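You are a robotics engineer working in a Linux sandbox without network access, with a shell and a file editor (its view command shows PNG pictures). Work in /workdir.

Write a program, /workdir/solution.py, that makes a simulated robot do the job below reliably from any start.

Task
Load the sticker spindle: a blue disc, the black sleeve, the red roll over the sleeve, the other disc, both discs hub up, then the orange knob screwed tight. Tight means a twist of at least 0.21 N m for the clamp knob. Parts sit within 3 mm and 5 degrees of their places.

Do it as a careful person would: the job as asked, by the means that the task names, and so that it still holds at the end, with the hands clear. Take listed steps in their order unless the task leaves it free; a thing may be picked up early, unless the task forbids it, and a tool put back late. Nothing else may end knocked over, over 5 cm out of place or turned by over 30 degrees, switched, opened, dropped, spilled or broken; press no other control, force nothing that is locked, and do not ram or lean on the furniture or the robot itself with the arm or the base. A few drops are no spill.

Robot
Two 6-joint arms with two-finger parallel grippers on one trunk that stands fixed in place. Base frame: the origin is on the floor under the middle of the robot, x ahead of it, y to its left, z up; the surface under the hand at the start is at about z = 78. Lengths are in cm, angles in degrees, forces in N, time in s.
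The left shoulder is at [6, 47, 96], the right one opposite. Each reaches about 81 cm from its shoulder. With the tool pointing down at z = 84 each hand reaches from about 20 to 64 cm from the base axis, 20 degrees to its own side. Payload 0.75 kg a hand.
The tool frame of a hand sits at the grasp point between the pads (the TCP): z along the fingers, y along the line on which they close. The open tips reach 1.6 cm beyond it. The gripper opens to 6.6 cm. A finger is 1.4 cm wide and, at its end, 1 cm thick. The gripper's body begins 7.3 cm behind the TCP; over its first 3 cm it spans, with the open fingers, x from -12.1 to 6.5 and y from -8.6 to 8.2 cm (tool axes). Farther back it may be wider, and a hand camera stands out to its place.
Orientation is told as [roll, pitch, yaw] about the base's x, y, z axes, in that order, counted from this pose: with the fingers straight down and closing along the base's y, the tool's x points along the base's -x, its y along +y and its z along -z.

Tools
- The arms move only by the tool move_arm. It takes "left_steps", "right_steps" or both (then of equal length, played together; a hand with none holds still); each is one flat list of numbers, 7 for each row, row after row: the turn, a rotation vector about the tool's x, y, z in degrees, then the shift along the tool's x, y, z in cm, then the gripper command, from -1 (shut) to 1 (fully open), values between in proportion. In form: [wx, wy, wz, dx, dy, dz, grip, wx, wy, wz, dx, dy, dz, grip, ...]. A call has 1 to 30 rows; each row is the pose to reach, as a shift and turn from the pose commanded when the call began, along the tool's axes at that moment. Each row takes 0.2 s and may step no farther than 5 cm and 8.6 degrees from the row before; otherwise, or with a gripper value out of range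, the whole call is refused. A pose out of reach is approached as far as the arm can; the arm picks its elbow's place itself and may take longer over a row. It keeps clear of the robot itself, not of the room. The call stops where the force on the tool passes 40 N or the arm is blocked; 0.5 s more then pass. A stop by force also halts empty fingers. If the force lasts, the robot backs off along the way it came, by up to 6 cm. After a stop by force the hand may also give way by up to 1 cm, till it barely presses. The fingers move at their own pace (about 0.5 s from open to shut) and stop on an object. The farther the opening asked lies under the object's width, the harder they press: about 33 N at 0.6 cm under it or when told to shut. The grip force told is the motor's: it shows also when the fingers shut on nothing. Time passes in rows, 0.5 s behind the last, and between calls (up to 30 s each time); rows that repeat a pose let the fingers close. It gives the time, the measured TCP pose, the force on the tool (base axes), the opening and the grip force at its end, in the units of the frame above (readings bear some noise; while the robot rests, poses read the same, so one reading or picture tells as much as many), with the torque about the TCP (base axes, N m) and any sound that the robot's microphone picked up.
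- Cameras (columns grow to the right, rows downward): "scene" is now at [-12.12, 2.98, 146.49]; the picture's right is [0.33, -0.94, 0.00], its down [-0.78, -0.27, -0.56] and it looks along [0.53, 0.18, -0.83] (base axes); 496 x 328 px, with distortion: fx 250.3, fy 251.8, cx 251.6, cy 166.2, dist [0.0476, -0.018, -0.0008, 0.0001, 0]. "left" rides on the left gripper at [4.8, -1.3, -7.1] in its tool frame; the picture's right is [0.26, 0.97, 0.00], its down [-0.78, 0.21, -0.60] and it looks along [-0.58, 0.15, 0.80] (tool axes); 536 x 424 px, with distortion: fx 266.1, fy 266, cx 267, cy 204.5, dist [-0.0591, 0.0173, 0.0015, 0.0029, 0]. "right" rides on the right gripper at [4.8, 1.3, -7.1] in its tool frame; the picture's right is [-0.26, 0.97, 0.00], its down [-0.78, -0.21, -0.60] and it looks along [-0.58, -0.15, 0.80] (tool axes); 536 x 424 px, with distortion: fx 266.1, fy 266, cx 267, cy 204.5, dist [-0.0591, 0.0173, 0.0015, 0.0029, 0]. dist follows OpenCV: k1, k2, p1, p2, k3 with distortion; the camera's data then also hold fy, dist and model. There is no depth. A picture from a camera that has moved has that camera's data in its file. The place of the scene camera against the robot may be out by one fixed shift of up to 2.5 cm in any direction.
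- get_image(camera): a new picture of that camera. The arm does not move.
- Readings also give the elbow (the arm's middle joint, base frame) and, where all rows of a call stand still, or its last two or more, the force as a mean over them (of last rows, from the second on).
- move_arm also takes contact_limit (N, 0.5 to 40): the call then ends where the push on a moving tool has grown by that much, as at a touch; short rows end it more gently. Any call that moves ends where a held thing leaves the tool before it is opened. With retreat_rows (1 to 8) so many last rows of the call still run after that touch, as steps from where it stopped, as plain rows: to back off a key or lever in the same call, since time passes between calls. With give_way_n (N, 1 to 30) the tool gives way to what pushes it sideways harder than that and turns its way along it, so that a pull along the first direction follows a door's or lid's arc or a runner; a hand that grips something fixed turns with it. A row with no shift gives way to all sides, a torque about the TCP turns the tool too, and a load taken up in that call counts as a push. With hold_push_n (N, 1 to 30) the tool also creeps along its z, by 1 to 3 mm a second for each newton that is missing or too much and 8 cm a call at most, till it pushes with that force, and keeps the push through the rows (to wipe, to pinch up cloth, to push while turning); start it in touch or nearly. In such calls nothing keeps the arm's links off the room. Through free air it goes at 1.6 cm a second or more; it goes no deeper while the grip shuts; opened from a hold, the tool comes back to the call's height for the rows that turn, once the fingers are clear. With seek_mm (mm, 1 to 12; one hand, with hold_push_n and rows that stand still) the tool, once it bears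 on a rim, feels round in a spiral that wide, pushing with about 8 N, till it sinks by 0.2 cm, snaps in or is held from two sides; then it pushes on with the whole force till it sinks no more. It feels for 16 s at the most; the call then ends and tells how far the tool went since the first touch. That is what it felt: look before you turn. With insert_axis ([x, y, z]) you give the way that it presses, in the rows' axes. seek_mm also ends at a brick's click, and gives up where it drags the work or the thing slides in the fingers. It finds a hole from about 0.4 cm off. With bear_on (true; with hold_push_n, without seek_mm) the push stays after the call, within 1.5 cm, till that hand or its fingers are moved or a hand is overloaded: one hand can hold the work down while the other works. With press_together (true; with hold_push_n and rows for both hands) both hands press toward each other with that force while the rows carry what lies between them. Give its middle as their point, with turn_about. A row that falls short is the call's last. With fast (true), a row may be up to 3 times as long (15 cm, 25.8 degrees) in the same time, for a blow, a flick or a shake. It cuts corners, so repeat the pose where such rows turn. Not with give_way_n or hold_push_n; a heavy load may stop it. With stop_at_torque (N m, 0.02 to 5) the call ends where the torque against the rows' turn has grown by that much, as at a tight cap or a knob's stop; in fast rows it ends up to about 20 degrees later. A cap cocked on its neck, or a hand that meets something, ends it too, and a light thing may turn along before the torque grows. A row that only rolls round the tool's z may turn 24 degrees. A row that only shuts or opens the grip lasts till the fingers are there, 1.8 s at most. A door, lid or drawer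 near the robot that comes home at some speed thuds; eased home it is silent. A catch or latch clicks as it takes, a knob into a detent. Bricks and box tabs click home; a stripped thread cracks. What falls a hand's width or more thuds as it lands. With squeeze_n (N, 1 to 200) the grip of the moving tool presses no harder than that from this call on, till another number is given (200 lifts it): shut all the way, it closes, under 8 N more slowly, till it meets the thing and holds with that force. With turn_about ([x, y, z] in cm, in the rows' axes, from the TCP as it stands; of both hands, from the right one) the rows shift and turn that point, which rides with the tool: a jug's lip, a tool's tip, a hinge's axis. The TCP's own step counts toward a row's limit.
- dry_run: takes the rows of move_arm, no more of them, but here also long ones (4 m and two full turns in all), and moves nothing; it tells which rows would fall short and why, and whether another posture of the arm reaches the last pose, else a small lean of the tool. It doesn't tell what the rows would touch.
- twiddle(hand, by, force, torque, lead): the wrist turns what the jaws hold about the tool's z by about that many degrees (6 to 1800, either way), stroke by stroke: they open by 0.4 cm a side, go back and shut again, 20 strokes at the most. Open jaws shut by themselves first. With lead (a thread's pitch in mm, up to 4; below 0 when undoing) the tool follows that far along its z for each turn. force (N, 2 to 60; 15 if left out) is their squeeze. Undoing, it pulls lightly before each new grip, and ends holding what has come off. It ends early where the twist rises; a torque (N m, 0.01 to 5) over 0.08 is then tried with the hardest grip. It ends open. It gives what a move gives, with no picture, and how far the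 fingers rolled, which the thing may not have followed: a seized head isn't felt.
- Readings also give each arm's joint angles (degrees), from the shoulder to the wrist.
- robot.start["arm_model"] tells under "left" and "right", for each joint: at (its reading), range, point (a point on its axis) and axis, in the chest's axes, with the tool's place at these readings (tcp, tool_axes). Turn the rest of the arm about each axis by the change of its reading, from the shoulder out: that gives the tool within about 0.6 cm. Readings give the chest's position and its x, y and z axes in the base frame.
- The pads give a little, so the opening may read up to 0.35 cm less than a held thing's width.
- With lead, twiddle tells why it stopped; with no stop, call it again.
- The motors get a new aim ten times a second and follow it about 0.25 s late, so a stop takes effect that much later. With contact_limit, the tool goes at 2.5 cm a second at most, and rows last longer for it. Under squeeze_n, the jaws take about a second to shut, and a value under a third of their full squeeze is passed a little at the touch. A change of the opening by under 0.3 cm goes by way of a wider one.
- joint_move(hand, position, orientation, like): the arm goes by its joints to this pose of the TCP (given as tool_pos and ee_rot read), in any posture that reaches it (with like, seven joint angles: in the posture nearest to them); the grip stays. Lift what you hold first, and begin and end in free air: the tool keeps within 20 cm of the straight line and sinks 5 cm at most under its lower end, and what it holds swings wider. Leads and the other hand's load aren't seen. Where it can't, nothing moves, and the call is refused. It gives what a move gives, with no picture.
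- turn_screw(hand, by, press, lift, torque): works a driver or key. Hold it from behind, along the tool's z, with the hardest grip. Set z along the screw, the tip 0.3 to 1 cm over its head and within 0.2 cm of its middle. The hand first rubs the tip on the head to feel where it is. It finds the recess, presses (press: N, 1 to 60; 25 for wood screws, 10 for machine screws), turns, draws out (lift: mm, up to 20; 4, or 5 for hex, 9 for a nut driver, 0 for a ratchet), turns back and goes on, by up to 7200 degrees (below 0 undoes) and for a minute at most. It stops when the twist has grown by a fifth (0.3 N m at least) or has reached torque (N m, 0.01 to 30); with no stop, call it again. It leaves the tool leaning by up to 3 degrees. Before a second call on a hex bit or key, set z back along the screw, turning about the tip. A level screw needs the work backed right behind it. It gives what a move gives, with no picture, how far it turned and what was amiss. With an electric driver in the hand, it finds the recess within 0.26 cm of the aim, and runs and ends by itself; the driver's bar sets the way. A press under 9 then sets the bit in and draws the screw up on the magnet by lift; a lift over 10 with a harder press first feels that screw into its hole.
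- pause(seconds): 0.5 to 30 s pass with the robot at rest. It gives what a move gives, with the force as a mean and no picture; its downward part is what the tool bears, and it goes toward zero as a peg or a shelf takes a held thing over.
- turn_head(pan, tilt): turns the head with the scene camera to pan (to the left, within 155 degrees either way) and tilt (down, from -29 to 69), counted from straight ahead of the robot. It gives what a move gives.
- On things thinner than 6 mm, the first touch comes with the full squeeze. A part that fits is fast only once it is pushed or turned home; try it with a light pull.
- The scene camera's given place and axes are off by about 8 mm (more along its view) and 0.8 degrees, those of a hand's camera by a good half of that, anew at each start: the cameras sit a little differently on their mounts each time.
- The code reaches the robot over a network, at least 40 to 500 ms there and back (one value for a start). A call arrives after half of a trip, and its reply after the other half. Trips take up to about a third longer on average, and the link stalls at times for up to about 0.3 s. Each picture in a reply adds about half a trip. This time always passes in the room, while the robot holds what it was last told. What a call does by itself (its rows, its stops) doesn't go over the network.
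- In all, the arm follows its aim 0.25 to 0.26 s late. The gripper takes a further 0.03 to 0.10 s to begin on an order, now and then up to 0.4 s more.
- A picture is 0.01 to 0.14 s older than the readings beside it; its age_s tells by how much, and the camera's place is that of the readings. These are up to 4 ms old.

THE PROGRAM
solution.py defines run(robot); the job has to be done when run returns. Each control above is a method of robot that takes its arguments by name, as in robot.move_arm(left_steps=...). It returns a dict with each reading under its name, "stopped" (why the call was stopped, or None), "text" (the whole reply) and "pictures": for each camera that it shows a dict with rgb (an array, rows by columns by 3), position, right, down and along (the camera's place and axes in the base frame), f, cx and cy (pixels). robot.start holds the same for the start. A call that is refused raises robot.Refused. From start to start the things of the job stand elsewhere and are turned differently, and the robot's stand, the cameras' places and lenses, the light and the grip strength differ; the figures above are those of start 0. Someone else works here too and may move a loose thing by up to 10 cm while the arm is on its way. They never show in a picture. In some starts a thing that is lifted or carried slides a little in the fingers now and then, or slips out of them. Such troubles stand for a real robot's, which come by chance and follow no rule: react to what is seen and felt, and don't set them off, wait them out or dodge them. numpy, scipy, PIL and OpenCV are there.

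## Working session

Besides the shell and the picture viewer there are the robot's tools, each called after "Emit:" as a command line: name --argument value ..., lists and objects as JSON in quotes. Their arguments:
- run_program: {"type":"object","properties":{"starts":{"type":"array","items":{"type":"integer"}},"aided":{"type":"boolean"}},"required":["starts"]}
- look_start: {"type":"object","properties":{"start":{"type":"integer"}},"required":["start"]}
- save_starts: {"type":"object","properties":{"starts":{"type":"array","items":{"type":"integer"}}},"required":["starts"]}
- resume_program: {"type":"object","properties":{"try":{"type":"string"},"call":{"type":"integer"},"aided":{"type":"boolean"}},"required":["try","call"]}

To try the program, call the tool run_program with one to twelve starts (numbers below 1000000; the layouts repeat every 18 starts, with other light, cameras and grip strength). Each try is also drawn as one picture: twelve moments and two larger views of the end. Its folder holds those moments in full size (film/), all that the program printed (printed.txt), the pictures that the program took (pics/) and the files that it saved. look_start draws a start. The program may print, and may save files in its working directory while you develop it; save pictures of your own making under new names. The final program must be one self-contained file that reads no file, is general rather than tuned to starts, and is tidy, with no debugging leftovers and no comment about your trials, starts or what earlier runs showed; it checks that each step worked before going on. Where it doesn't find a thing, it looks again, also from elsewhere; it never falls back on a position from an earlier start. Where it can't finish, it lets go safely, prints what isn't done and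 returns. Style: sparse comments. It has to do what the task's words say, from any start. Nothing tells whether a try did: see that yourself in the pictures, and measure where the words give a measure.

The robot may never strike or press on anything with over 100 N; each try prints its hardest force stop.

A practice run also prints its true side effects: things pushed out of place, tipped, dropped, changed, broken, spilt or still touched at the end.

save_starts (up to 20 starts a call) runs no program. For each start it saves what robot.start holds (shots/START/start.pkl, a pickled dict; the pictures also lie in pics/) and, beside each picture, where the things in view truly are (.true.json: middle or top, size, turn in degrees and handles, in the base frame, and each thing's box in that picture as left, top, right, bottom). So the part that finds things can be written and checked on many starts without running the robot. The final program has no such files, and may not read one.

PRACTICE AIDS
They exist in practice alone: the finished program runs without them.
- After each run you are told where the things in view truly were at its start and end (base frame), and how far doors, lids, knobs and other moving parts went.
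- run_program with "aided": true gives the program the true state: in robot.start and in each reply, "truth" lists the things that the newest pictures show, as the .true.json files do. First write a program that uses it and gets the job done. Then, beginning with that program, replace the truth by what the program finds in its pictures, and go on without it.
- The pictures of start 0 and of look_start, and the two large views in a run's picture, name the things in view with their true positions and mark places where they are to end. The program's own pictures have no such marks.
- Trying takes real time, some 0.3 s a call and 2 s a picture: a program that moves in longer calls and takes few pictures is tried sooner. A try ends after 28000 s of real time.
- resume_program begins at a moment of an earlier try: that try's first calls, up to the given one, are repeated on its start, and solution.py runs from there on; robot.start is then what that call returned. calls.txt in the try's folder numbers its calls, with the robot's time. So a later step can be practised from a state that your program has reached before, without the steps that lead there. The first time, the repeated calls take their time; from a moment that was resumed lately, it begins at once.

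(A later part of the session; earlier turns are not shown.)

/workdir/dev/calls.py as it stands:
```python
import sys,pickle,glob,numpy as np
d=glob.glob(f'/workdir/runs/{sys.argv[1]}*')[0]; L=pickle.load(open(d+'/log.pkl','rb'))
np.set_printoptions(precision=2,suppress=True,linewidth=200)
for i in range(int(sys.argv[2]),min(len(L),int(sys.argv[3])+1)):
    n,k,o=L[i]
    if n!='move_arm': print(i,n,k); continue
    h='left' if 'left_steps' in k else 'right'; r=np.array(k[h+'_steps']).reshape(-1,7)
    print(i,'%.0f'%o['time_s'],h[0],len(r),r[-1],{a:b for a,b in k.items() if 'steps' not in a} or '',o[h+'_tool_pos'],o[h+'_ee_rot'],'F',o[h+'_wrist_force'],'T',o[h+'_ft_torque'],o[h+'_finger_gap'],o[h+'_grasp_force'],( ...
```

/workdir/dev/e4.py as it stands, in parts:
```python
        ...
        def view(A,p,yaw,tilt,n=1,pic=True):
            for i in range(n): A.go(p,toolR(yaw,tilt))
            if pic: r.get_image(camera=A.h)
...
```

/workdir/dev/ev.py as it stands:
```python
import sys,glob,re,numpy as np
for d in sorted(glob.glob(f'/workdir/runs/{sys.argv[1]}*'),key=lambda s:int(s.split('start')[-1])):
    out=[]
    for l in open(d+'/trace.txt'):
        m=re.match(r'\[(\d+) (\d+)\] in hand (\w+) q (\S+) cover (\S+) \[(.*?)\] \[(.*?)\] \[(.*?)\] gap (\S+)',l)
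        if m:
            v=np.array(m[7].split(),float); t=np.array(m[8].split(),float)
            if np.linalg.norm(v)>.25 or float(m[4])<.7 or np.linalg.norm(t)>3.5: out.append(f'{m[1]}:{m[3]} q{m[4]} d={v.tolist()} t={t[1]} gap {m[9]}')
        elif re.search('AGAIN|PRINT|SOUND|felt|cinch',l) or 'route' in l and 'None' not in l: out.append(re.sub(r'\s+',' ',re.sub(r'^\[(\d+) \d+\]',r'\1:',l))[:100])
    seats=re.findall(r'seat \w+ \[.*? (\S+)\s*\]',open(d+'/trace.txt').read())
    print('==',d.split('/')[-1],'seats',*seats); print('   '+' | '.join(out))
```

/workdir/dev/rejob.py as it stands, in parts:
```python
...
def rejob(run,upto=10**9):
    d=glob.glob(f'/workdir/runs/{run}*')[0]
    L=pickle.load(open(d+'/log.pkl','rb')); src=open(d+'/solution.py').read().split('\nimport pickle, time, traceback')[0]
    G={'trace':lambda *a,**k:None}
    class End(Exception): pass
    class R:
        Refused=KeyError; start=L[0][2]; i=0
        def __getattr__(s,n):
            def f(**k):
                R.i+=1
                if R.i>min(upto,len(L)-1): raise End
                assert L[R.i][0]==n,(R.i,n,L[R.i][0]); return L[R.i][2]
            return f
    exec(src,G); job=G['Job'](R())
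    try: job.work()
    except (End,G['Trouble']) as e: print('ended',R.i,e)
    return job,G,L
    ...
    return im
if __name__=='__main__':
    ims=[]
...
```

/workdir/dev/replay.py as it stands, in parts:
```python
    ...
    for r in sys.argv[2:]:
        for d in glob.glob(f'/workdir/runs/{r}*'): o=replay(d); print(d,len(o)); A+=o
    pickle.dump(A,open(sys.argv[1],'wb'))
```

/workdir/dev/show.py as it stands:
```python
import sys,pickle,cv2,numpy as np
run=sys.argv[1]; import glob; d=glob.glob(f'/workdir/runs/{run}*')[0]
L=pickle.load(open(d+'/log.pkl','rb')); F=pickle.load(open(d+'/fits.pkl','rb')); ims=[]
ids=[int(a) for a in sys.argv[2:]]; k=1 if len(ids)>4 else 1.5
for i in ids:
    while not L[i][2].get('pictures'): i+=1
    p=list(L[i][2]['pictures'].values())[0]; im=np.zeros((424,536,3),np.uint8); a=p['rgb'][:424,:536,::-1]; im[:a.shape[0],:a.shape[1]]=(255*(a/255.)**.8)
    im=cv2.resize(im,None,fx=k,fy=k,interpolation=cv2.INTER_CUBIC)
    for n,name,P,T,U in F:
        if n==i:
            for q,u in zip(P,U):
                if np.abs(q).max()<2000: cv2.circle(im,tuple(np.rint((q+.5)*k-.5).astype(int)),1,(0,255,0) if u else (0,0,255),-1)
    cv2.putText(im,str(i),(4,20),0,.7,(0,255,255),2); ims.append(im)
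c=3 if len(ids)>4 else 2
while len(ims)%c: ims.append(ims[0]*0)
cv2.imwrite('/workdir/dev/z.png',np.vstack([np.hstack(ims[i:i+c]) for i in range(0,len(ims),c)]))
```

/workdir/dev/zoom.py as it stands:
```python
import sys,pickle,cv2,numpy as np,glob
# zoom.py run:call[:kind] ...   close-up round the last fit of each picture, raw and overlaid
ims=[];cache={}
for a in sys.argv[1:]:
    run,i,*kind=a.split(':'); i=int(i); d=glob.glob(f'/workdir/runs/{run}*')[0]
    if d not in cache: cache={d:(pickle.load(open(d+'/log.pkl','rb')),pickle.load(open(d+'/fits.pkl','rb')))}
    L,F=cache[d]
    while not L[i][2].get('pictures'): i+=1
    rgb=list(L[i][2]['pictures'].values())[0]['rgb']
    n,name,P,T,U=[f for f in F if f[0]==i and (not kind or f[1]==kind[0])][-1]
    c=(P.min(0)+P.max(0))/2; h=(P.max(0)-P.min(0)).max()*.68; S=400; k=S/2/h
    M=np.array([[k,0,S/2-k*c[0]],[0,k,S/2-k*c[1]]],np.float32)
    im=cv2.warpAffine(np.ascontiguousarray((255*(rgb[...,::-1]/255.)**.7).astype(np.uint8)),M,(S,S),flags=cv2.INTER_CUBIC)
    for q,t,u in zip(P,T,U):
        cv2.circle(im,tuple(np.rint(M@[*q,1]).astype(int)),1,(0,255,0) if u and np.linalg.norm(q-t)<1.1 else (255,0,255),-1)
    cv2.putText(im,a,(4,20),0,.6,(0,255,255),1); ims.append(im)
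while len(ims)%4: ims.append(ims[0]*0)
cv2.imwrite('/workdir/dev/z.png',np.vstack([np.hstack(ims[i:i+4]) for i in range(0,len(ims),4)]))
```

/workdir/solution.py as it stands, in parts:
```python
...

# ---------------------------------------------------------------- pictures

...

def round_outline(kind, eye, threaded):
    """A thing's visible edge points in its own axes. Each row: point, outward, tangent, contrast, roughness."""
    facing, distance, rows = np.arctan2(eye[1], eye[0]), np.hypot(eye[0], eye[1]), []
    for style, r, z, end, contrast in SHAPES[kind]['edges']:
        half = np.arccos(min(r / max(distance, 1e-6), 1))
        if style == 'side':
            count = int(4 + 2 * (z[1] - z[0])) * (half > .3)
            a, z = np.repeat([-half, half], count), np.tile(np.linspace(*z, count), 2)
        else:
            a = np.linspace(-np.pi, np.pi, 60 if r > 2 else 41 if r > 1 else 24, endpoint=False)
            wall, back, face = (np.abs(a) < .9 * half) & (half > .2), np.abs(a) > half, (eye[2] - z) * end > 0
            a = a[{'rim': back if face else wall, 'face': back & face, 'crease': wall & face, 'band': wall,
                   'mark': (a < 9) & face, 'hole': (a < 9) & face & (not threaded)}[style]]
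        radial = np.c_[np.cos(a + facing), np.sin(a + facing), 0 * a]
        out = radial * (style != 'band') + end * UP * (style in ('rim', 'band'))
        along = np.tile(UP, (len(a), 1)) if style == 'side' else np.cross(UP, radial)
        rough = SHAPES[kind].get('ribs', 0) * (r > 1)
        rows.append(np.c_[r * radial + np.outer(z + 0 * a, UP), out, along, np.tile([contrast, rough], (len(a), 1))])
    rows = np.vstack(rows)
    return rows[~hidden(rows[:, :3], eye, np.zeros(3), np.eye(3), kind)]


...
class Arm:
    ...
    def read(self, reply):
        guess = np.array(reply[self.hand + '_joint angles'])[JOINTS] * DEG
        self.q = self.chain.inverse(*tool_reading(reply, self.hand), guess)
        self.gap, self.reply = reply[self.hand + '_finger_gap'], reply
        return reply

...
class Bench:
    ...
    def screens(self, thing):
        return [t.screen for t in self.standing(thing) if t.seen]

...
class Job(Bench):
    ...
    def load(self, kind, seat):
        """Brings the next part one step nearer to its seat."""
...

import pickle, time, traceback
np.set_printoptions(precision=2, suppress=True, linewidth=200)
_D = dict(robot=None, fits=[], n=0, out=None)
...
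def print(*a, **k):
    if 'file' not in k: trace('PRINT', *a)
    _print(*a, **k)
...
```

Emit:
run_program --starts '[40,48,51,53,54,55,56,57,58,59,60,61]'

```text
start 40: the program ran to its end; ended at 358 s after 233 calls; force stops 0; side effects: none; picture: runs/015_start40/film.png
truly, at the start (base frame, cm): guide disc middle [39.8, 24.5, 78.9], turned -92.0 degrees; core sleeve middle [37.1, -13.0, 80.2], turned -135.0 degrees; sticker roll middle [28.3, -16.2, 80.8], turned -28.0 degrees; guide disc middle [40.1, 12.5, 78.9], turned 107.0 degrees; clamp knob middle [48.6, 4.7, 78.9], turned 121.0 degrees; parcel scale tare button middle [52.6, -20.0, 84.4], slid to -0.0 (shut 0.0, open 0.2); parcel scale middle [64.5, -14.0, 97.0], turned -90.0 degrees; rubber stamp middle [61.0, -41.0, 90.9], turned -80.0 degrees
truly, at the end (base frame, cm): guide disc middle [37.2, -2.5, 86.5], turned -105.0 degrees; sticker roll middle [37.2, -2.5, 82.6], turned -28.0 degrees; guide disc middle [37.3, -2.5, 80.3], turned 92.0 degrees; clamp knob middle [37.2, -2.5, 88.3], turned 82.0 degrees; parcel scale tare button middle [52.6, -20.0, 84.4], slid to -0.0 (shut 0.0, open 0.2); rubber stamp middle [61.0, -41.0, 90.9], turned -80.0 degrees
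truly, parts that move: parcel scale tare button slides from 0 (shut) to 2 (open) mm: -0 at the start, -0 to -0 on the way, -0 at the end; undo key slides from 0 (shut) to 3 (open) mm: -0 at the start, -0 to -0 on the way, -0 at the end; print key slides from 0 (shut) to 3 (open) mm: -0 at the start, -0 to -0 on the way, -0 at the end; mode dial turns from -40 (shut) to 40 (open) degrees: -40 at the start, -40 to -40 on the way, -40 at the end; feed key slides from 0 (shut) to 3 (open) mm: -0 at the start, -0 to -0 on the way, -0 at the end
The spindle is loaded.

start 48: the program ran to its end; ended at 386 s after 248 calls; force stops 0; side effects: none; picture: runs/015_start48/film.png
truly, at the start (base frame, cm): guide disc middle [38.8, 20.9, 78.9], turned -160.0 degrees; core sleeve middle [32.8, 2.7, 80.2], turned -179.0 degrees; sticker roll middle [38.3, 9.0, 80.8], turned -6.0 degrees; guide disc middle [50.5, 13.0, 78.9], turned -1.0 degrees; clamp knob middle [46.2, -22.5, 78.9], turned -42.0 degrees; parcel scale tare button middle [57.6, -20.0, 84.4], slid to -0.0 (shut 0.0, open 0.2); parcel scale middle [69.5, -14.0, 97.0], turned -90.0 degrees
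truly, at the end (base frame, cm): guide disc middle [42.2, -2.5, 86.5], turned -174.0 degrees; sticker roll middle [42.3, -2.4, 82.6], turned -20.0 degrees; guide disc middle [42.2, -2.5, 80.3], turned -31.0 degrees; clamp knob middle [42.2, -2.5, 88.3], turned -110.0 degrees; parcel scale tare button middle [57.6, -20.0, 84.4], slid to -0.0 (shut 0.0, open 0.2)
truly, parts that move: parcel scale tare button slides from 0 (shut) to 2 (open) mm: -0 at the start, -0 to -0 on the way, -0 at the end; mode dial turns from -40 (shut) to 40 (open) degrees: -40 at the start, -40 to -40 on the way, -40 at the end; undo key slides from 0 (shut) to 3 (open) mm: -0 at the start, -0 to -0 on the way, -0 at the end; feed key slides from 0 (shut) to 3 (open) mm: -0 at the start, -0 to -0 on the way, -0 at the end; print key slides from 0 (shut) to 3 (open) mm: -0 at the start, -0 to -0 on the way, -0 at the end
The spindle is loaded.

start 51: the program ran to its end; ended at 488 s after 300 calls; force stops 0; side effects: none; picture: runs/015_start51/film.png
truly, at the start (base frame, cm): guide disc middle [43.1, 27.8, 78.9], turned -95.0 degrees; core sleeve middle [38.2, -13.3, 80.2], turned 68.0 degrees; sticker roll middle [47.9, -11.5, 80.8], turned -105.0 degrees; guide disc middle [46.3, 16.3, 78.9], turned -103.0 degrees; clamp knob middle [37.5, -18.8, 78.9], turned 159.0 degrees; parcel scale tare button middle [57.6, -15.0, 84.4], slid to -0.0 (shut 0.0, open 0.2)
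truly, at the end (base frame, cm): guide disc middle [42.2, 2.5, 86.5], turned -116.0 degrees; sticker roll middle [42.3, 2.4, 82.6], turned -91.0 degrees; guide disc middle [42.2, 2.5, 80.3], turned -119.0 degrees; clamp knob middle [42.2, 2.5, 88.3], turned -166.0 degrees
truly, parts that move: parcel scale tare button slides from 0 (shut) to 2 (open) mm: -0 at the start, -0 to -0 on the way, -0 at the end
Trying again: the fingers met something above the knob
The spindle is loaded.

start 53: the program ran to its end; ended at 425 s after 234 calls; force stops 0; side effects: none; picture: runs/015_start53/film.png
truly, at the start (base frame, cm): guide disc middle [30.4, 36.0, 78.9], turned 39.0 degrees; core sleeve middle [36.7, -5.6, 80.2], turned 167.0 degrees; sticker roll middle [43.5, 1.7, 80.8], turned 45.0 degrees; guide disc middle [43.2, 33.1, 78.9], turned -14.0 degrees; clamp knob middle [32.2, 3.1, 78.9], turned -10.0 degrees; parcel scale tare button middle [52.6, -5.0, 84.4], slid to -0.0 (shut 0.0, open 0.2); parcel scale middle [64.5, 1.0, 97.0], turned -90.0 degrees; rubber stamp middle [61.0, -26.0, 90.9], turned -80.0 degrees
truly, at the end (base frame, cm): guide disc middle [37.2, 12.5, 86.5], turned 25.0 degrees; sticker roll middle [37.4, 12.4, 82.6], turned 45.0 degrees; guide disc middle [37.3, 12.5, 80.3], turned -44.0 degrees; clamp knob middle [37.2, 12.5, 88.3], turned -110.0 degrees
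truly, parts that move: parcel scale tare button slides from 0 (shut) to 2 (open) mm: -0 at the start, -0 to -0 on the way, -0 at the end; mode dial turns from -40 (shut) to 40 (open) degrees: -40 at the start, -40 to -40 on the way, -40 at the end; undo key slides from 0 (shut) to 3 (open) mm: -0 at the start, -0 to -0 on the way, -0 at the end; print key slides from 0 (shut) to 3 (open) mm: -0 at the start, -0 to -0 on the way, -0 at the end; feed key slides from 0 (shut) to 3 (open) mm: -0 at the start, -0 to -0 on the way, -0 at the end
The spindle is loaded.

start 54: the program ran to its end; ended at 423 s after 249 calls; force stops 0; side effects: none; picture: runs/015_start54/film.png
truly, at the start (base frame, cm): guide disc middle [40.4, 24.9, 78.9], turned -178.0 degrees; core sleeve middle [47.8, -9.0, 80.2], turned 129.0 degrees; sticker roll middle [36.0, -14.3, 80.8], turned 6.0 degrees; guide disc middle [38.1, 13.0, 78.9], turned -90.0 degrees; clamp knob middle [32.7, 2.1, 78.9], turned 161.0 degrees; parcel scale tare button middle [57.6, -15.0, 84.4], slid to -0.0 (shut 0.0, open 0.2); parcel scale middle [69.5, -9.0, 97.0], turned -90.0 degrees; rubber stamp middle [66.0, -36.0, 90.9], turned -80.0 degrees
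truly, at the end (base frame, cm): guide disc middle [42.2, 2.5, 86.5], turned 167.0 degrees; sticker roll middle [42.2, 2.7, 82.6], turned 29.0 degrees; guide disc middle [42.2, 2.6, 80.3], turned -91.0 degrees; clamp knob middle [42.2, 2.5, 88.3], turned 120.0 degrees
truly, parts that move: parcel scale tare button slides from 0 (shut) to 2 (open) mm: -0 at the start, -0 to -0 on the way, -0 at the end
The spindle is loaded.

start 55: the program ran to its end; ended at 361 s after 233 calls; force stops 0; side effects: none; picture: runs/015_start55/film.png
truly, at the start (base frame, cm): guide disc middle [38.3, 13.4, 78.9], turned 74.0 degrees; core sleeve middle [32.6, -15.4, 80.2], turned -51.0 degrees; sticker roll middle [47.1, -24.5, 80.8], turned -126.0 degrees; guide disc middle [51.5, 8.5, 78.9], turned -95.0 degrees; clamp knob middle [34.3, -10.1, 78.9], turned 71.0 degrees; parcel scale tare button middle [57.6, -25.0, 84.4], slid to -0.0 (shut 0.0, open 0.2); parcel scale middle [69.5, -19.0, 97.0], turned -90.0 degrees
truly, at the end (base frame, cm): guide disc middle [42.2, -7.6, 86.5], turned 59.0 degrees; sticker roll middle [42.1, -7.5, 82.6], turned -111.0 degrees; guide disc middle [42.2, -7.5, 80.3], turned -109.0 degrees; clamp knob middle [42.2, -7.5, 88.3], turned 3.0 degrees; parcel scale tare button middle [57.6, -25.0, 84.4], slid to -0.0 (shut 0.0, open 0.2)
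truly, parts that move: parcel scale tare button slides from 0 (shut) to 2 (open) mm: -0 at the start, -0 to -0 on the way, -0 at the end; mode dial turns from -40 (shut) to 40 (open) degrees: -40 at the start, -40 to -40 on the way, -40 at the end; undo key slides from 0 (shut) to 3 (open) mm: -0 at the start, -0 to -0 on the way, -0 at the end; feed key slides from 0 (shut) to 3 (open) mm: -0 at the start, -0 to -0 on the way, -0 at the end; print key slides from 0 (shut) to 3 (open) mm: -0 at the start, -0 to -0 on the way, -0 at the end
The spindle is loaded.

start 56: the program ran to its end; ended at 501 s after 269 calls; force stops 0; side effects: none; picture: runs/015_start56/film.png
truly, at the start (base frame, cm): guide disc middle [37.2, 18.1, 78.9], turned 151.0 degrees; core sleeve middle [52.5, 16.6, 80.2], turned 74.0 degrees; sticker roll middle [42.9, -6.5, 80.8], turned 164.0 degrees; guide disc middle [54.5, 26.9, 78.9], turned -105.0 degrees; clamp knob middle [39.3, 3.3, 78.9], turned -65.0 degrees; parcel scale tare button middle [62.6, -10.0, 84.4], slid to -0.0 (shut 0.0, open 0.2)
truly, at the end (base frame, cm): guide disc middle [47.3, 7.5, 80.3], turned 150.0 degrees; sticker roll middle [47.4, 7.5, 82.6], turned 179.0 degrees; guide disc middle [47.2, 7.5, 86.5], turned -135.0 degrees; clamp knob middle [47.2, 7.5, 88.3], turned -135.0 degrees
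truly, parts that move: parcel scale tare button slides from 0 (shut) to 2 (open) mm: -0 at the start, -0 to -0 on the way, -0 at the end; mode dial turns from -40 (shut) to 40 (open) degrees: -40 at the start, -40 to -40 on the way, -40 at the end; feed key slides from 0 (shut) to 3 (open) mm: -0 at the start, -0 to -0 on the way, -0 at the end; undo key slides from 0 (shut) to 3 (open) mm: -0 at the start, -0 to -0 on the way, -0 at the end; print key slides from 0 (shut) to 3 (open) mm: -0 at the start, -0 to -0 on the way, -0 at the end; printer lid turns from 0 (shut) to 105 (open) degrees: -0 at the start, -0 to -0 on the way, -0 at the end; terminal power switch turns from -12 (shut) to 12 (open) degrees: 12 at the start, 12 to 12 on the way, 12 at the end; top supply unit drawer slides from 0 (shut) to 445 (open) mm: 0 at the start, 0 to 0 on the way, 0 at the end
The spindle is loaded.

start 57: the program ran to its end; ended at 445 s after 263 calls; force stops 0; side effects: none; picture: runs/015_start57/film.png
truly, at the start (base frame, cm): guide disc middle [34.1, 11.9, 78.9], turned -85.0 degrees; core sleeve middle [51.3, 7.3, 80.2], turned 89.0 degrees; sticker roll middle [35.0, -16.0, 80.8], turned -152.0 degrees; guide disc middle [46.5, 15.8, 78.9], turned -167.0 degrees; clamp knob middle [27.0, -6.6, 78.9], turned 104.0 degrees; parcel scale tare button middle [52.6, -20.0, 84.4], slid to -0.0 (shut 0.0, open 0.2); parcel scale middle [64.5, -14.0, 97.0], turned -90.0 degrees; rubber stamp middle [61.0, -41.0, 90.9], turned -80.0 degrees
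truly, at the end (base frame, cm): guide disc middle [37.2, -2.5, 80.3], turned -103.0 degrees; sticker roll middle [37.2, -2.4, 82.6], turned -135.0 degrees; guide disc middle [37.2, -2.6, 86.5], turned 165.0 degrees; clamp knob middle [37.2, -2.5, 88.3], turned 124.0 degrees; parcel scale tare button middle [52.6, -20.0, 84.4], slid to -0.0 (shut 0.0, open 0.2)
truly, parts that move: parcel scale tare button slides from 0 (shut) to 2 (open) mm: -0 at the start, -0 to -0 on the way, -0 at the end; feed key slides from 0 (shut) to 3 (open) mm: -0 at the start, -0 to -0 on the way, -0 at the end; mode dial turns from -40 (shut) to 40 (open) degrees: -40 at the start, -40 to -40 on the way, -40 at the end; undo key slides from 0 (shut) to 3 (open) mm: -0 at the start, -0 to -0 on the way, -0 at the end; printer lid turns from 0 (shut) to 105 (open) degrees: -0 at the start, -0 to -0 on the way, -0 at the end; print key slides from 0 (shut) to 3 (open) mm: -0 at the start, -0 to -0 on the way, -0 at the end
The spindle is loaded.

start 58: the program ran to its end; ended at 1533 s after 635 calls; force stops 0; side effects: none; picture: runs/015_start58/film.png
truly, at the start (base frame, cm): guide disc middle [39.8, 24.5, 78.9], turned -92.0 degrees; core sleeve middle [37.1, -13.0, 80.2], turned -135.0 degrees; sticker roll middle [28.3, -16.2, 80.8], turned -28.0 degrees; guide disc middle [40.1, 12.5, 78.9], turned 107.0 degrees; clamp knob middle [48.6, 4.7, 78.9], turned 121.0 degrees; parcel scale tare button middle [52.6, -20.0, 84.4], slid to -0.0 (shut 0.0, open 0.2); parcel scale middle [64.5, -14.0, 97.0], turned -90.0 degrees; rubber stamp middle [61.0, -41.0, 90.9], turned -80.0 degrees
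truly, at the end (base frame, cm): guide disc middle [39.8, 24.5, 78.9], turned -92.0 degrees; core sleeve middle [37.2, -2.5, 83.4], turned -120.0 degrees; sticker roll middle [28.8, -16.6, 80.8], turned -27.0 degrees; guide disc middle [37.2, -2.5, 80.3], turned 92.0 degrees; clamp knob middle [48.6, 4.7, 78.9], turned 121.0 degrees; parcel scale tare button middle [52.6, -20.0, 84.4], slid to -0.0 (shut 0.0, open 0.2); rubber stamp middle [61.0, -41.0, 90.9], turned -80.0 degrees
truly, parts that move: parcel scale tare button slides from 0 (shut) to 2 (open) mm: -0 at the start, -0 to -0 on the way, -0 at the end; mode dial turns from -40 (shut) to 40 (open) degrees: -40 at the start, -40 to -40 on the way, -40 at the end; feed key slides from 0 (shut) to 3 (open) mm: -0 at the start, -0 to -0 on the way, -0 at the end; undo key slides from 0 (shut) to 3 (open) mm: -0 at the start, -0 to -0 on the way, -0 at the end; print key slides from 0 (shut) to 3 (open) mm: -0 at the start, -0 to -0 on the way, -0 at the end; printer lid turns from 0 (shut) to 105 (open) degrees: -0 at the start, -0 to -0 on the way, -0 at the end; stapler arm turns from 0 (shut) to 9 (open) degrees: -0 at the start, -0 to -0 on the way, -0 at the end; terminal power switch turns from -12 (shut) to 12 (open) degrees: 12 at the start, 12 to 12 on the way, 12 at the end
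Trying again: the right arm was stopped on its way up
Trying again: the roll was not found
Trying again: the roll was not found
Trying again: the roll was not found
Trying again: the roll was not found
Trying again: the roll was not found
Trying again: the roll was not found
Trying again: the roll was not found
Trying again: the roll was not found
Trying again: the roll was not found
Stopped: the roll was not found
Not done: the roll is not fitted, the disc is not fitted, the knob is not fitted, the knob is not tight

start 59: the program ran to its end; ended at 391 s after 225 calls; force stops 0; side effects: none; picture: runs/015_start59/film.png
truly, at the start (base frame, cm): guide disc middle [26.7, -9.3, 78.9], turned -38.0 degrees; core sleeve middle [44.4, -27.2, 80.2], turned 21.0 degrees; sticker roll middle [30.3, -24.4, 80.8], turned 146.0 degrees; guide disc middle [32.2, 15.1, 78.9], turned -163.0 degrees; clamp knob middle [45.5, -13.4, 78.9], turned -155.0 degrees; parcel scale tare button middle [52.6, -30.0, 84.4], slid to -0.0 (shut 0.0, open 0.2); parcel scale middle [64.5, -24.0, 97.0], turned -90.0 degrees; rubber stamp middle [61.0, -51.0, 90.9], turned -80.0 degrees
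truly, at the end (base frame, cm): guide disc middle [37.2, -12.5, 80.3], turned -68.0 degrees; core sleeve middle [37.2, -12.5, 83.4], turned 35.0 degrees; sticker roll middle [37.2, -12.4, 82.6], turned 147.0 degrees; guide disc middle [37.2, -12.6, 86.5], turned -179.0 degrees; clamp knob middle [37.2, -12.5, 88.3], turned 74.0 degrees; parcel scale tare button middle [52.6, -30.0, 84.4], slid to -0.0 (shut 0.0, open 0.2)
truly, parts that move: parcel scale tare button slides from 0 (shut) to 2 (open) mm: -0 at the start, -0 to -0 on the way, -0 at the end; feed key slides from 0 (shut) to 3 (open) mm: -0 at the start, -0 to -0 on the way, -0 at the end
The spindle is loaded.

start 60: the program ran to its end; ended at 408 s after 258 calls; force stops 0; side effects: none; picture: runs/015_start60/film.png
truly, at the start (base frame, cm): guide disc middle [30.6, 25.7, 78.9], turned 117.0 degrees; core sleeve middle [45.5, -7.1, 80.2], turned 64.0 degrees; sticker roll middle [37.4, 0.9, 80.8], turned -75.0 degrees; guide disc middle [44.9, 25.3, 78.9], turned 13.0 degrees; clamp knob middle [29.1, 3.4, 78.9], turned -104.0 degrees; parcel scale tare button middle [52.6, -5.0, 84.4], slid to -0.0 (shut 0.0, open 0.2); parcel scale middle [64.5, 1.0, 97.0], turned -90.0 degrees; rubber stamp middle [61.0, -26.0, 90.9], turned -80.0 degrees
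truly, at the end (base frame, cm): guide disc middle [37.3, 12.5, 80.3], turned 117.0 degrees; sticker roll middle [37.2, 12.4, 82.6], turned -60.0 degrees; guide disc middle [37.2, 12.5, 86.5], turned 1.0 degrees; clamp knob middle [37.2, 12.5, 88.3], turned -142.0 degrees; rubber stamp middle [61.0, -26.0, 90.9], turned -80.0 degrees
truly, parts that move: parcel scale tare button slides from 0 (shut) to 2 (open) mm: -0 at the start, -0 to -0 on the way, -0 at the end; mode dial turns from -40 (shut) to 40 (open) degrees: -40 at the start, -40 to -40 on the way, -40 at the end; undo key slides from 0 (shut) to 3 (open) mm: -0 at the start, -0 to -0 on the way, -0 at the end; feed key slides from 0 (shut) to 3 (open) mm: -0 at the start, -0 to -0 on the way, -0 at the end
The spindle is loaded.

start 61: the program ran to its end; ended at 545 s after 291 calls; force stops 0; side effects: none; picture: runs/015_start61/film.png
truly, at the start (base frame, cm): guide disc middle [34.9, 5.0, 78.9], turned 94.0 degrees; core sleeve middle [34.1, -6.7, 80.2], turned -99.0 degrees; sticker roll middle [39.0, -24.3, 80.8], turned -37.0 degrees; guide disc middle [50.5, 10.1, 78.9], turned -58.0 degrees; clamp knob middle [50.2, -9.3, 78.9], turned 38.0 degrees; parcel scale tare button middle [57.6, -25.0, 84.4], slid to -0.0 (shut 0.0, open 0.2); rubber stamp middle [66.0, -46.0, 90.9], turned -80.0 degrees; parcel scale middle [69.5, -19.0, 97.0], turned -90.0 degrees
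truly, at the end (base frame, cm): guide disc middle [42.2, -7.5, 80.3], turned 79.0 degrees; sticker roll middle [42.3, -7.4, 82.6], turned -23.0 degrees; guide disc middle [42.2, -7.6, 86.5], turned -74.0 degrees; clamp knob middle [42.2, -7.5, 88.3], turned -147.0 degrees; parcel scale tare button middle [57.6, -25.0, 84.4], slid to -0.0 (shut 0.0, open 0.2)
truly, parts that move: parcel scale tare button slides from 0 (shut) to 2 (open) mm: -0 at the start, -0 to -0 on the way, -0 at the end; feed key slides from 0 (shut) to 3 (open) mm: -0 at the start, -0 to -0 on the way, -0 at the end; printer lid turns from 0 (shut) to 105 (open) degrees: -0 at the start, -0 to -0 on the way, -0 at the end; mode dial turns from -40 (shut) to 40 (open) degrees: -40 at the start, -40 to -40 on the way, -40 at the end; undo key slides from 0 (shut) to 3 (open) mm: -0 at the start, -0 to -0 on the way, -0 at the end; print key slides from 0 (shut) to 3 (open) mm: -0 at the start, -0 to -0 on the way, -0 at the end; terminal power switch turns from -12 (shut) to 12 (open) degrees: 12 at the start, 12 to 12 on the way, 12 at the end
The spindle is loaded.
```

```bash
cd /workdir && python dev/ev.py 015 | cut -c1-600; grep -n "roll" runs/015_start58/trace.txt | sed -n '8,50p' | cut -c1-170
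```

```text
== 015_start40 seats 1.31 3.15 1.73 7.5 9.91 9.3
   117: AGAIN disc  | 226: cinch [0.23 0.3 0.35] 0.0423083679736882  | 233: PRINT The spindle is loaded. 
== 015_start48 seats 1.38 3.21 1.82 7.52 9.94 9.29
   241: cinch [0.22 0.27 0.24 0.36] 0.03400932532389757  | 248: PRINT The spindle is loaded. 
== 015_start51 seats 1.21 3.07 1.69 7.5 9.9 9.98 9.35
   117:roll q0.09 d=[1.27, 0.09, -1.81] t=5.65 gap 6.54 | 117: AGAIN roll  | 122: AGAIN roll  | 159: felt [-0.12 -0.15 3.25]  | 235: PRINT Trying again: the fingers met something above the knob  | 293: cinch [0.23 0.32 0.37] 0.0404967766833359  | 300: PRINT The spindle is loaded. 
== 015_start53 seats 1.53 3.17 2.12 7.59 9.98 9.38
   47:disc q0.76 d=[-0.01, 0.02, -0.13] t=-9.14 gap 2.28 | 74:sleeve q0.54 d=[-0.82, 0.02, 2.11] t=-27.87 gap 2.27 | 227: cinch [0.24 0.31 0.42] 0.03985606710898224  | 234: PRINT The spindle is loaded. 
== 015_start54 seats 1.5 3.19 1.91 7.61 9.94 9.33
   92:roll q0.31 d=[-0.8, 0.06, -2.05] t=7.35 gap 6.58 | 92: AGAIN roll  | 95: AGAIN roll  | 126: felt [0.15 0.38 3.17]  | 127:roll q0.98 d=[0.23, 0.02, -0.1] t=3.07 gap 5.54 | 138: felt [0.09 0.27 1.84]  | 241: cinch [0.18 0.25 0.27 0.32 0.39] 0.04169852578384731  | 249: PRINT The spindle is loaded. 
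== 015_start55 seats 1.35 2.96 1.71 7.61 9.93 9.3
   226: cinch [0.3 0.32 0.42] 0.03567029036083391  | 233: PRINT The spindle is loaded. 
== 015_start56 seats 1.39 3.11 2.01 7.47 9.75 9.21
   107:sleeve q0.67 d=[0.03, -0.01, -0.02] t=0.32 gap 2.28 | 172:disc q0.67 d=[-0.01, -0.0, -0.0] t=0.05 gap 2.28 | 174:disc q0.66 d=[-0.03, -0.01, -0.02] t=0.88 gap 2.28 | 262: cinch [0.07 0.12 0.17 0.22 0.27 0.32 0.36] 0.04  | 269: PRINT The spindle is loaded. 
== 015_start57 seats 1.4 3.07 1.83 7.64 9.88 9.31
   38:disc q0.90 d=[-0.11, -0.0, 0.06] t=-3.91 gap 2.23 | 56: AGAIN sleeve  | 102:roll q0.87 d=[-0.2, -0.0, 0.42] t=-1.5 gap 5.36 | 118:roll q0.88 d=[-0.12, 0.0, 0.5] t=-1.48 gap 5.36 | 124: felt [-0.26 0.05 3.29]  | 154:disc q0.93 d=[0.05, 0.0, 0.25] t=-0.27 gap 2.22 | 256: cinch [0.21 0.23 0.3 0.39] 0.03438117722974304  | 263: PRINT The spindle is loaded. 
== 015_start58 seats 1.49 3.05
   92: PRINT Trying again: the right arm was stopped on its way up  | 148: PRINT Trying again: the roll was not found  | 202: PRINT Trying again: the roll was not found  | 256: PRINT Trying again: the roll was not found  | 310: PRINT Trying again: the roll was not found  | 364: PRINT Trying again: the roll was not found  | 418: PRINT Trying again: the roll was not found  | 471: PRINT Trying again: the roll was not found  | 524: PRINT Trying again: the roll was not found  | 579: PRINT Trying again: the roll was not found  | 633: PRINT Stopped: the roll was not found  | 635: PRINT Not done: the 
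== 015_start59 seats 1.32 3.14 1.85 7.49 10.09 9.42
   218: cinch [0.15 0.22 0.26 0.32 0.39] 0.05580197383950482  | 225: PRINT The spindle is loaded. 
== 015_start60 seats 1.43 3.24 1.83 7.46 9.89 9.31
   68:sleeve q0.67 d=[0.22, 0.02, 0.22] t=-0.21 gap 2.24 | 74:sleeve q0.67 d=[0.0, 0.01, 0.02] t=0.38 gap 2.24 | 78:sleeve q0.69 d=[0.02, 0.01, 0.0] t=0.51 gap 2.25 | 80:sleeve q0.49 d=[-0.25, 0.03, 0.37] t=-28.31 gap 2.25 | 159: AGAIN knob  | 251: cinch [0.13 0.19 0.22 0.32 0.34] 0.04971825115528312  | 258: PRINT The spindle is loaded. 
== 015_start61 seats 1.28 3.1 1.99 7.61 9.83 9.34
   168: AGAIN disc  | 284: cinch [0.12 0.13 0.15 0.22 0.26 0.29 0.35] 0.05124314255314648  | 291: PRINT The spindle is loaded. 
101:[87 158] right roll loose q 0.85 cover 1.00 [-0.09  0.05  0.04]
104:[90 163] in hand roll q 0.85 cover 0.93 [ 0.21 -0.11  4.45] [-0.07 -0.08 -0.06] [-0.4  -0.39  0.  ] gap 6.61
109:[98 176] right roll lost q 0.59 cover 1.00 [2.63 2.06 0.03]
110:[98 176] astray roll q 0.15 cover 0.95 [36.93 -3.09 79.87] [-0.01 -0.    1.  ] gap 1.96 colour 0.00
114:[100 181] right roll lost q 0.65 cover 1.00 [-0.73  2.86  0.02]
115:[100 181] astray roll q 0.05 cover 0.14 [36.82 -2.82 87.87] [0. 0. 1.] gap 9.99 colour 0.00
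118:[105 193] left roll lost q 0.19 cover 0.82 [ 16.2  -14.72  -0.15]
119:[105 193] left roll lost q 0.24 cover 1.00 [16.04 -8.88  0.04]
122:[108 202] right roll lost q 0.66 cover 1.00 [2.09 2.8  0.04]
123:[108 202] right roll lost q 0.15 cover 0.89 [ 19.88 -13.96   0.01]
124:[108 202] astray roll q 0.16 cover 0.94 [36.95 -3.13 79.85] [-0.  0.  1.] gap 1.96 colour 0.00
129:[112 213] right roll lost q 0.60 cover 1.00 [ 4.15 -0.3   0.05]
130:[112 213] astray roll q 0.14 cover 0.94 [36.7  -3.18 79.94] [0.01 0.   1.  ] gap 2.04 colour 0.00
133:[117 224] left roll lost q 0.27 cover 0.82 [ 16.67 -15.05  -0.1 ]
134:[117 224] left roll lost q 0.24 cover 1.00 [16.47 -9.13 -0.03]
135:[117 224] left roll lost q 0.13 cover 1.00 [16.59 -1.86 -0.02]
138:[120 232] right roll lost q 0.63 cover 1.00 [2.2  2.66 0.01]
139:[120 232] right roll lost q 0.11 cover 0.90 [ 20.   -13.65  -0.02]
140:[120 232] astray roll q 0.15 cover 0.95 [36.81 -3.13 79.94] [-0.   -0.01  1.  ] gap 2.04 colour 0.00
145:[124 244] right roll lost q 0.68 cover 1.00 [3.72 2.08 0.01]
146:[124 244] astray roll q 0.14 cover 0.95 [36.62 -3.06 79.87] [ 0.   -0.01  1.  ] gap 1.98 colour 0.00
151:[126 248] astray roll q 0.09 cover 0.86 [36.47 -2.91 79.97] [0.   0.01 1.  ] gap 2.07 colour 0.00
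156:[128 252] astray roll q 0.18 cover 0.70 [37.35 -3.16 79.98] [-0.01 -0.01  1.  ] gap 2.07 colour 0.00
160:[131 260] astray roll q 0.15 cover 0.95 [36.92 -2.82 79.8 ] [-0.01  0.02  1.  ] gap 1.90 colour 0.00
165:[133 264] astray roll q 0.12 cover 0.82 [36.66 -2.6  79.85] [0.01 0.02 1.  ] gap 1.89 colour 0.00
169:[136 271] right roll lost q 0.67 cover 1.00 [1.82 3.96 0.02]
170:[136 271] astray roll q 0.16 cover 0.95 [36.53 -3.18 79.98] [0. 0. 1.] gap 2.10 colour 0.00
175:[138 275] astray roll q 0.12 cover 0.89 [36.14 -3.   80.07] [ 0.05 -0.02  1.  ] gap 2.06 colour 0.01
180:[146 291] astray roll q 0.40 cover 0.62 [ 28.27 -18.56  80.14] [-0.32  0.95  0.05] gap -0.55 colour 0.37
183:[148 295] right roll lost q 0.18 cover 0.87 [  4.77 -19.59  -0.01]
184:[148 295] PRINT Trying again: the roll was not found
187:[151 300] right roll lost q 0.63 cover 1.00 [2.54 2.14 0.01]
188:[151 300] astray roll q 0.14 cover 0.94 [36.64 -3.12 79.96] [-0.01 -0.01  1.  ] gap 2.05 colour 0.00
192:[153 305] right roll lost q 0.68 cover 1.00 [-1.06  2.72  0.01]
193:[153 305] astray roll q 0.14 cover 0.20 [36.84 -2.65 88.28] [-0.    0.01  1.  ] gap 10.38 colour 0.00
195:[158 318] left roll lost q 0.24 cover 1.00 [ 17.69 -10.83  -0.03]
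196:[158 318] left roll lost q 0.20 cover 1.00 [16.13 -5.26 -0.09]
197:[158 318] left roll lost q 0.11 cover 1.00 [12.13 -8.88  0.07]
200:[163 334] right roll lost q 0.69 cover 1.00 [1.9  2.93 0.01]
201:[163 334] right roll lost q 0.13 cover 0.91 [ 19.84 -14.    -0.02]
202:[163 334] astray roll q 0.14 cover 0.94 [36.71 -3.15 79.95] [-0.02  0.    1.  ] gap 2.02 colour 0.00
207:[165 338] right roll lost q 0.65 cover 1.00 [3.92 2.84 0.03]
208:[165 338] astray roll q 0.17 cover 0.94 [36.13 -2.84 79.96] [ 0.01 -0.01  1.  ] gap 2.03 colour 0.00
```

```bash
cd /workdir && python dev/calls.py 015_start58 89 94 | cut -c1-330; python dev/zoom.py 015_start58:87:roll 015_start58:90 015_start53:47 015_start53:74 015_start60:68 015_start60:80 015_start51:117 015_start54:92; cp dev/z.png dev/z1.png; python dev/show.py 015_start58 98 100
```

```text
89 163 r 8 [-0.52 -0.07  1.04  0.13  0.07  3.04  1.  ] {'contact_limit': 15} [28.02, -14.85, 82.5] [-1.5, -2.7, 59.9] F [0.6, 1.5, 2.4] T [-0.16, 0.08, 0.03] 6.61 0.0  
90 get_image {'camera': 'right'}
91 165 r 2 [ 0.  0.  0.  0.  0.  0. -1.] {'squeeze_n': 200} [28.03, -14.9, 82.45] [-1.2, -2.7, 59.6] F [-2.7, -1.6, 5.3] T [0.08, -0.15, -0.04] 5.55 33.3  
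92 168 r 4 [ 0.63 -2.51  0.08 -0.96 -0.33 -5.78 -1.  ]  [28.27, -14.87, 86.76] [-1.8, -3.0, 59.5] F [-1.2, -0.9, -1.1] T [0.02, -0.03, 0.03] 0.0 25.8 stopped in row 4 (right hand): the held thing left the tool; 
93 169 r 2 [ 0.  0.  0.  0.  0.  0. -1.]  [28.28, -14.86, 86.76] [-1.8, -3.0, 59.5] F [-0.6, -0.6, 0.3] T [0.02, -0.03, -0.02] 0.0 26.4  
94 170 r 2 [ 0.    0.    0.    0.    0.    0.   -0.39]  [28.26, -14.86, 86.76] [-1.7, -3.0, 59.6] F [0.1, 0.7, 0.3] T [-0.06, -0.01, 0.02] 2.01 0.1  
```

View /workdir/dev/z.png

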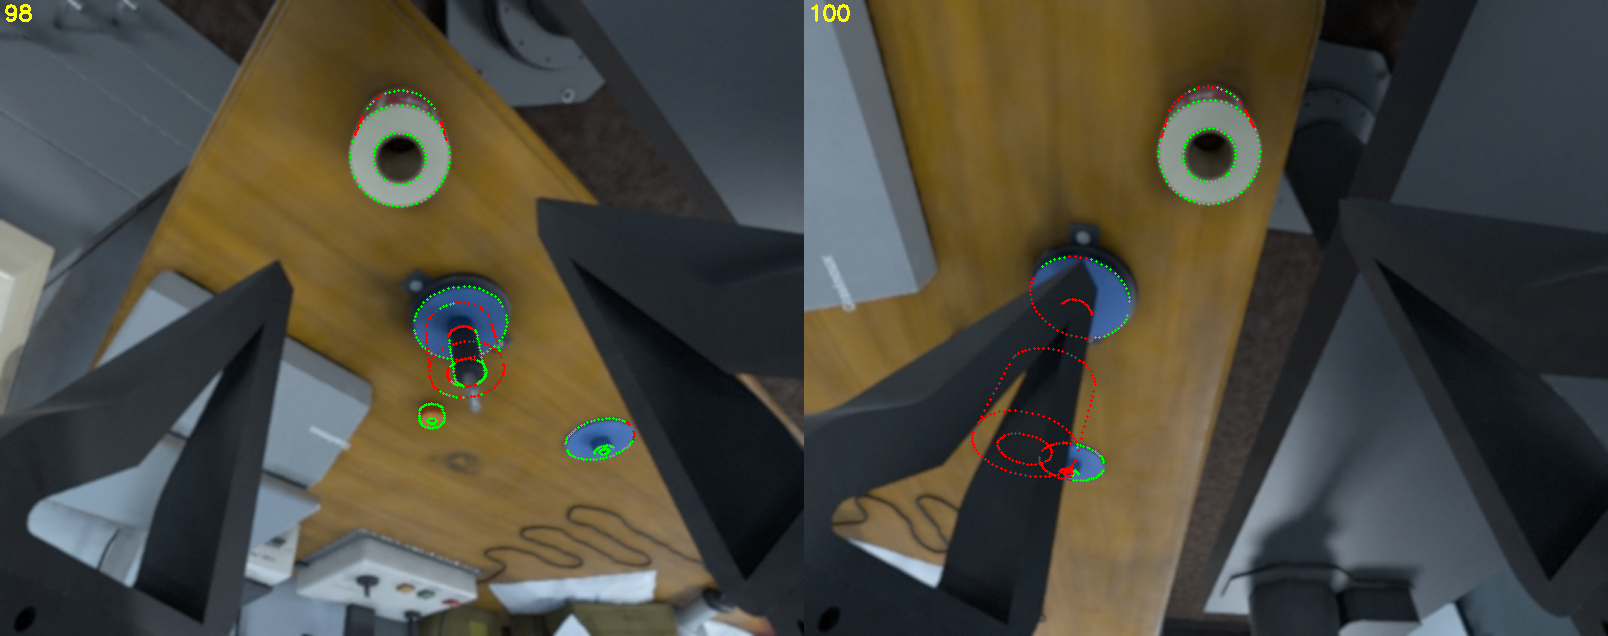

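View /workdir/dev/z1.png

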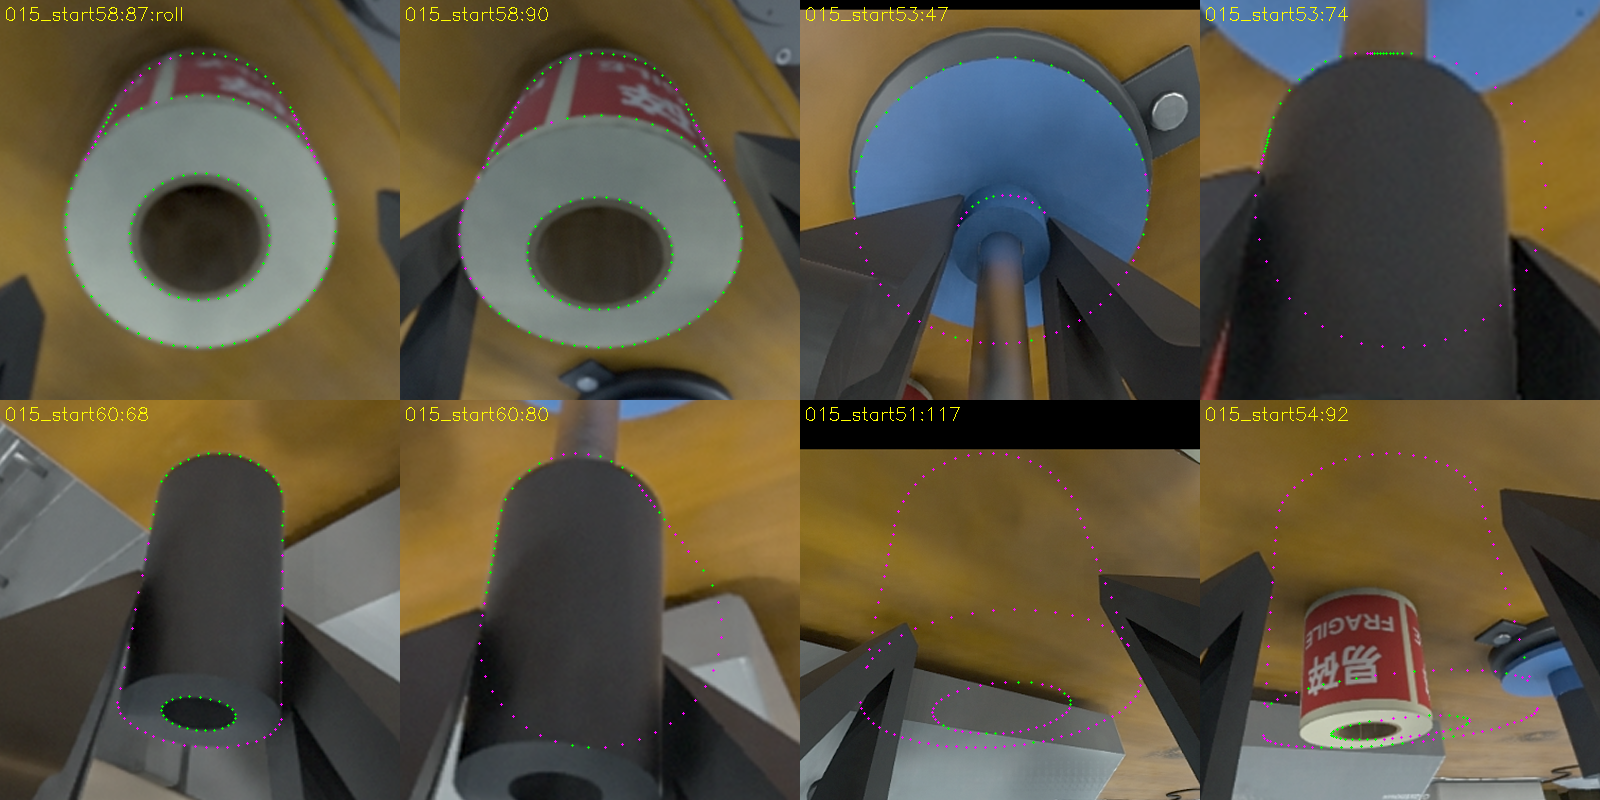

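```bash
cd /workdir && rm -f dev/ba.pkl dev/ba2.pkl dev/fits013.pkl && df -h /workdir | tail -1 && nproc && cat > dev/cases.py <<'EOF'
"""Replays tries with their own program and dumps the inputs of every sight / in_tool fit."""
import sys,pickle,glob,numpy as np,io,contextlib
from multiprocessing import Pool
def replay(d):
    L=pickle.load(open(d+'/log.pkl','rb')); src=open(d+'/solution.py').read().split('\nimport pickle, time, traceback')[0]
    G={}; out=[]
    class End(BaseException): pass
    class R:
        Refused=KeyError; start=L[0][2]; i=0
        def __getattr__(s,n):
            def f(**k):
                R.i+=1
                if R.i>=min(len(L),330) or L[R.i][0]!=n: raise End
                return L[R.i][2]
            return f
    def trace(*a,fit=None,view=None):
        if fit is None or a[0]=='astray': return
        fr=sys._getframe(1).f_locals; job=fr['self']; th=fr.get('thing') or fr['part']; arm=fr['arm']
        i=R.i
        while not L[i][2].get('pictures'): i-=1
        c=dict(run=d.split('/')[-1],call=i,kind=th.kind,state=th.state,seen=th.seen,vp=view.p.copy(),vR=view.R.copy(),blind=np.packbits(view.blind),q=fit.quality,cover=fit.cover,origin=fit.origin,axes=fit.axes,table=job.table,looks=arm.looks)
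        if a[0]=='in hand': c.update(inhand=True,hold=fr['hold'],screens=fr['screens'],threaded=fr['threaded'],gap=arm.gap,opening=arm.opening)
        else: c.update(inhand=False,foot=fr['foot'],tracked=fr['foot'] is fr['middle'],screens=job.screens(th),threaded=th.state=='fitted',spread=fr['spread'],known=None if th.index is None else th.foot)
        out.append(c)
    G['trace']=trace; exec(src,G)
    with contextlib.redirect_stdout(io.StringIO()):
        try: G['run'](R())
        except End: pass
    pickle.dump(out,open(d+'/cases.pkl','wb')); return len(out)
if __name__=='__main__':
    ds=[d for r in sys.argv[1:] for d in glob.glob(f'/workdir/runs/{r}*')]
    with Pool(4) as p: print(p.map(replay,ds))
EOF
export OMP_NUM_THREADS=1 OPENBLAS_NUM_THREADS=1; time python dev/cases.py 015
```

```text
/dev/vda        252G  3.7G   78G   5% /
2
[130, 140, 358, 113, 171, 134, 161, 127, 118, 140, 132, 138]
real	4m7.060s
user	7m56.785s
sys	0m7.018s
```

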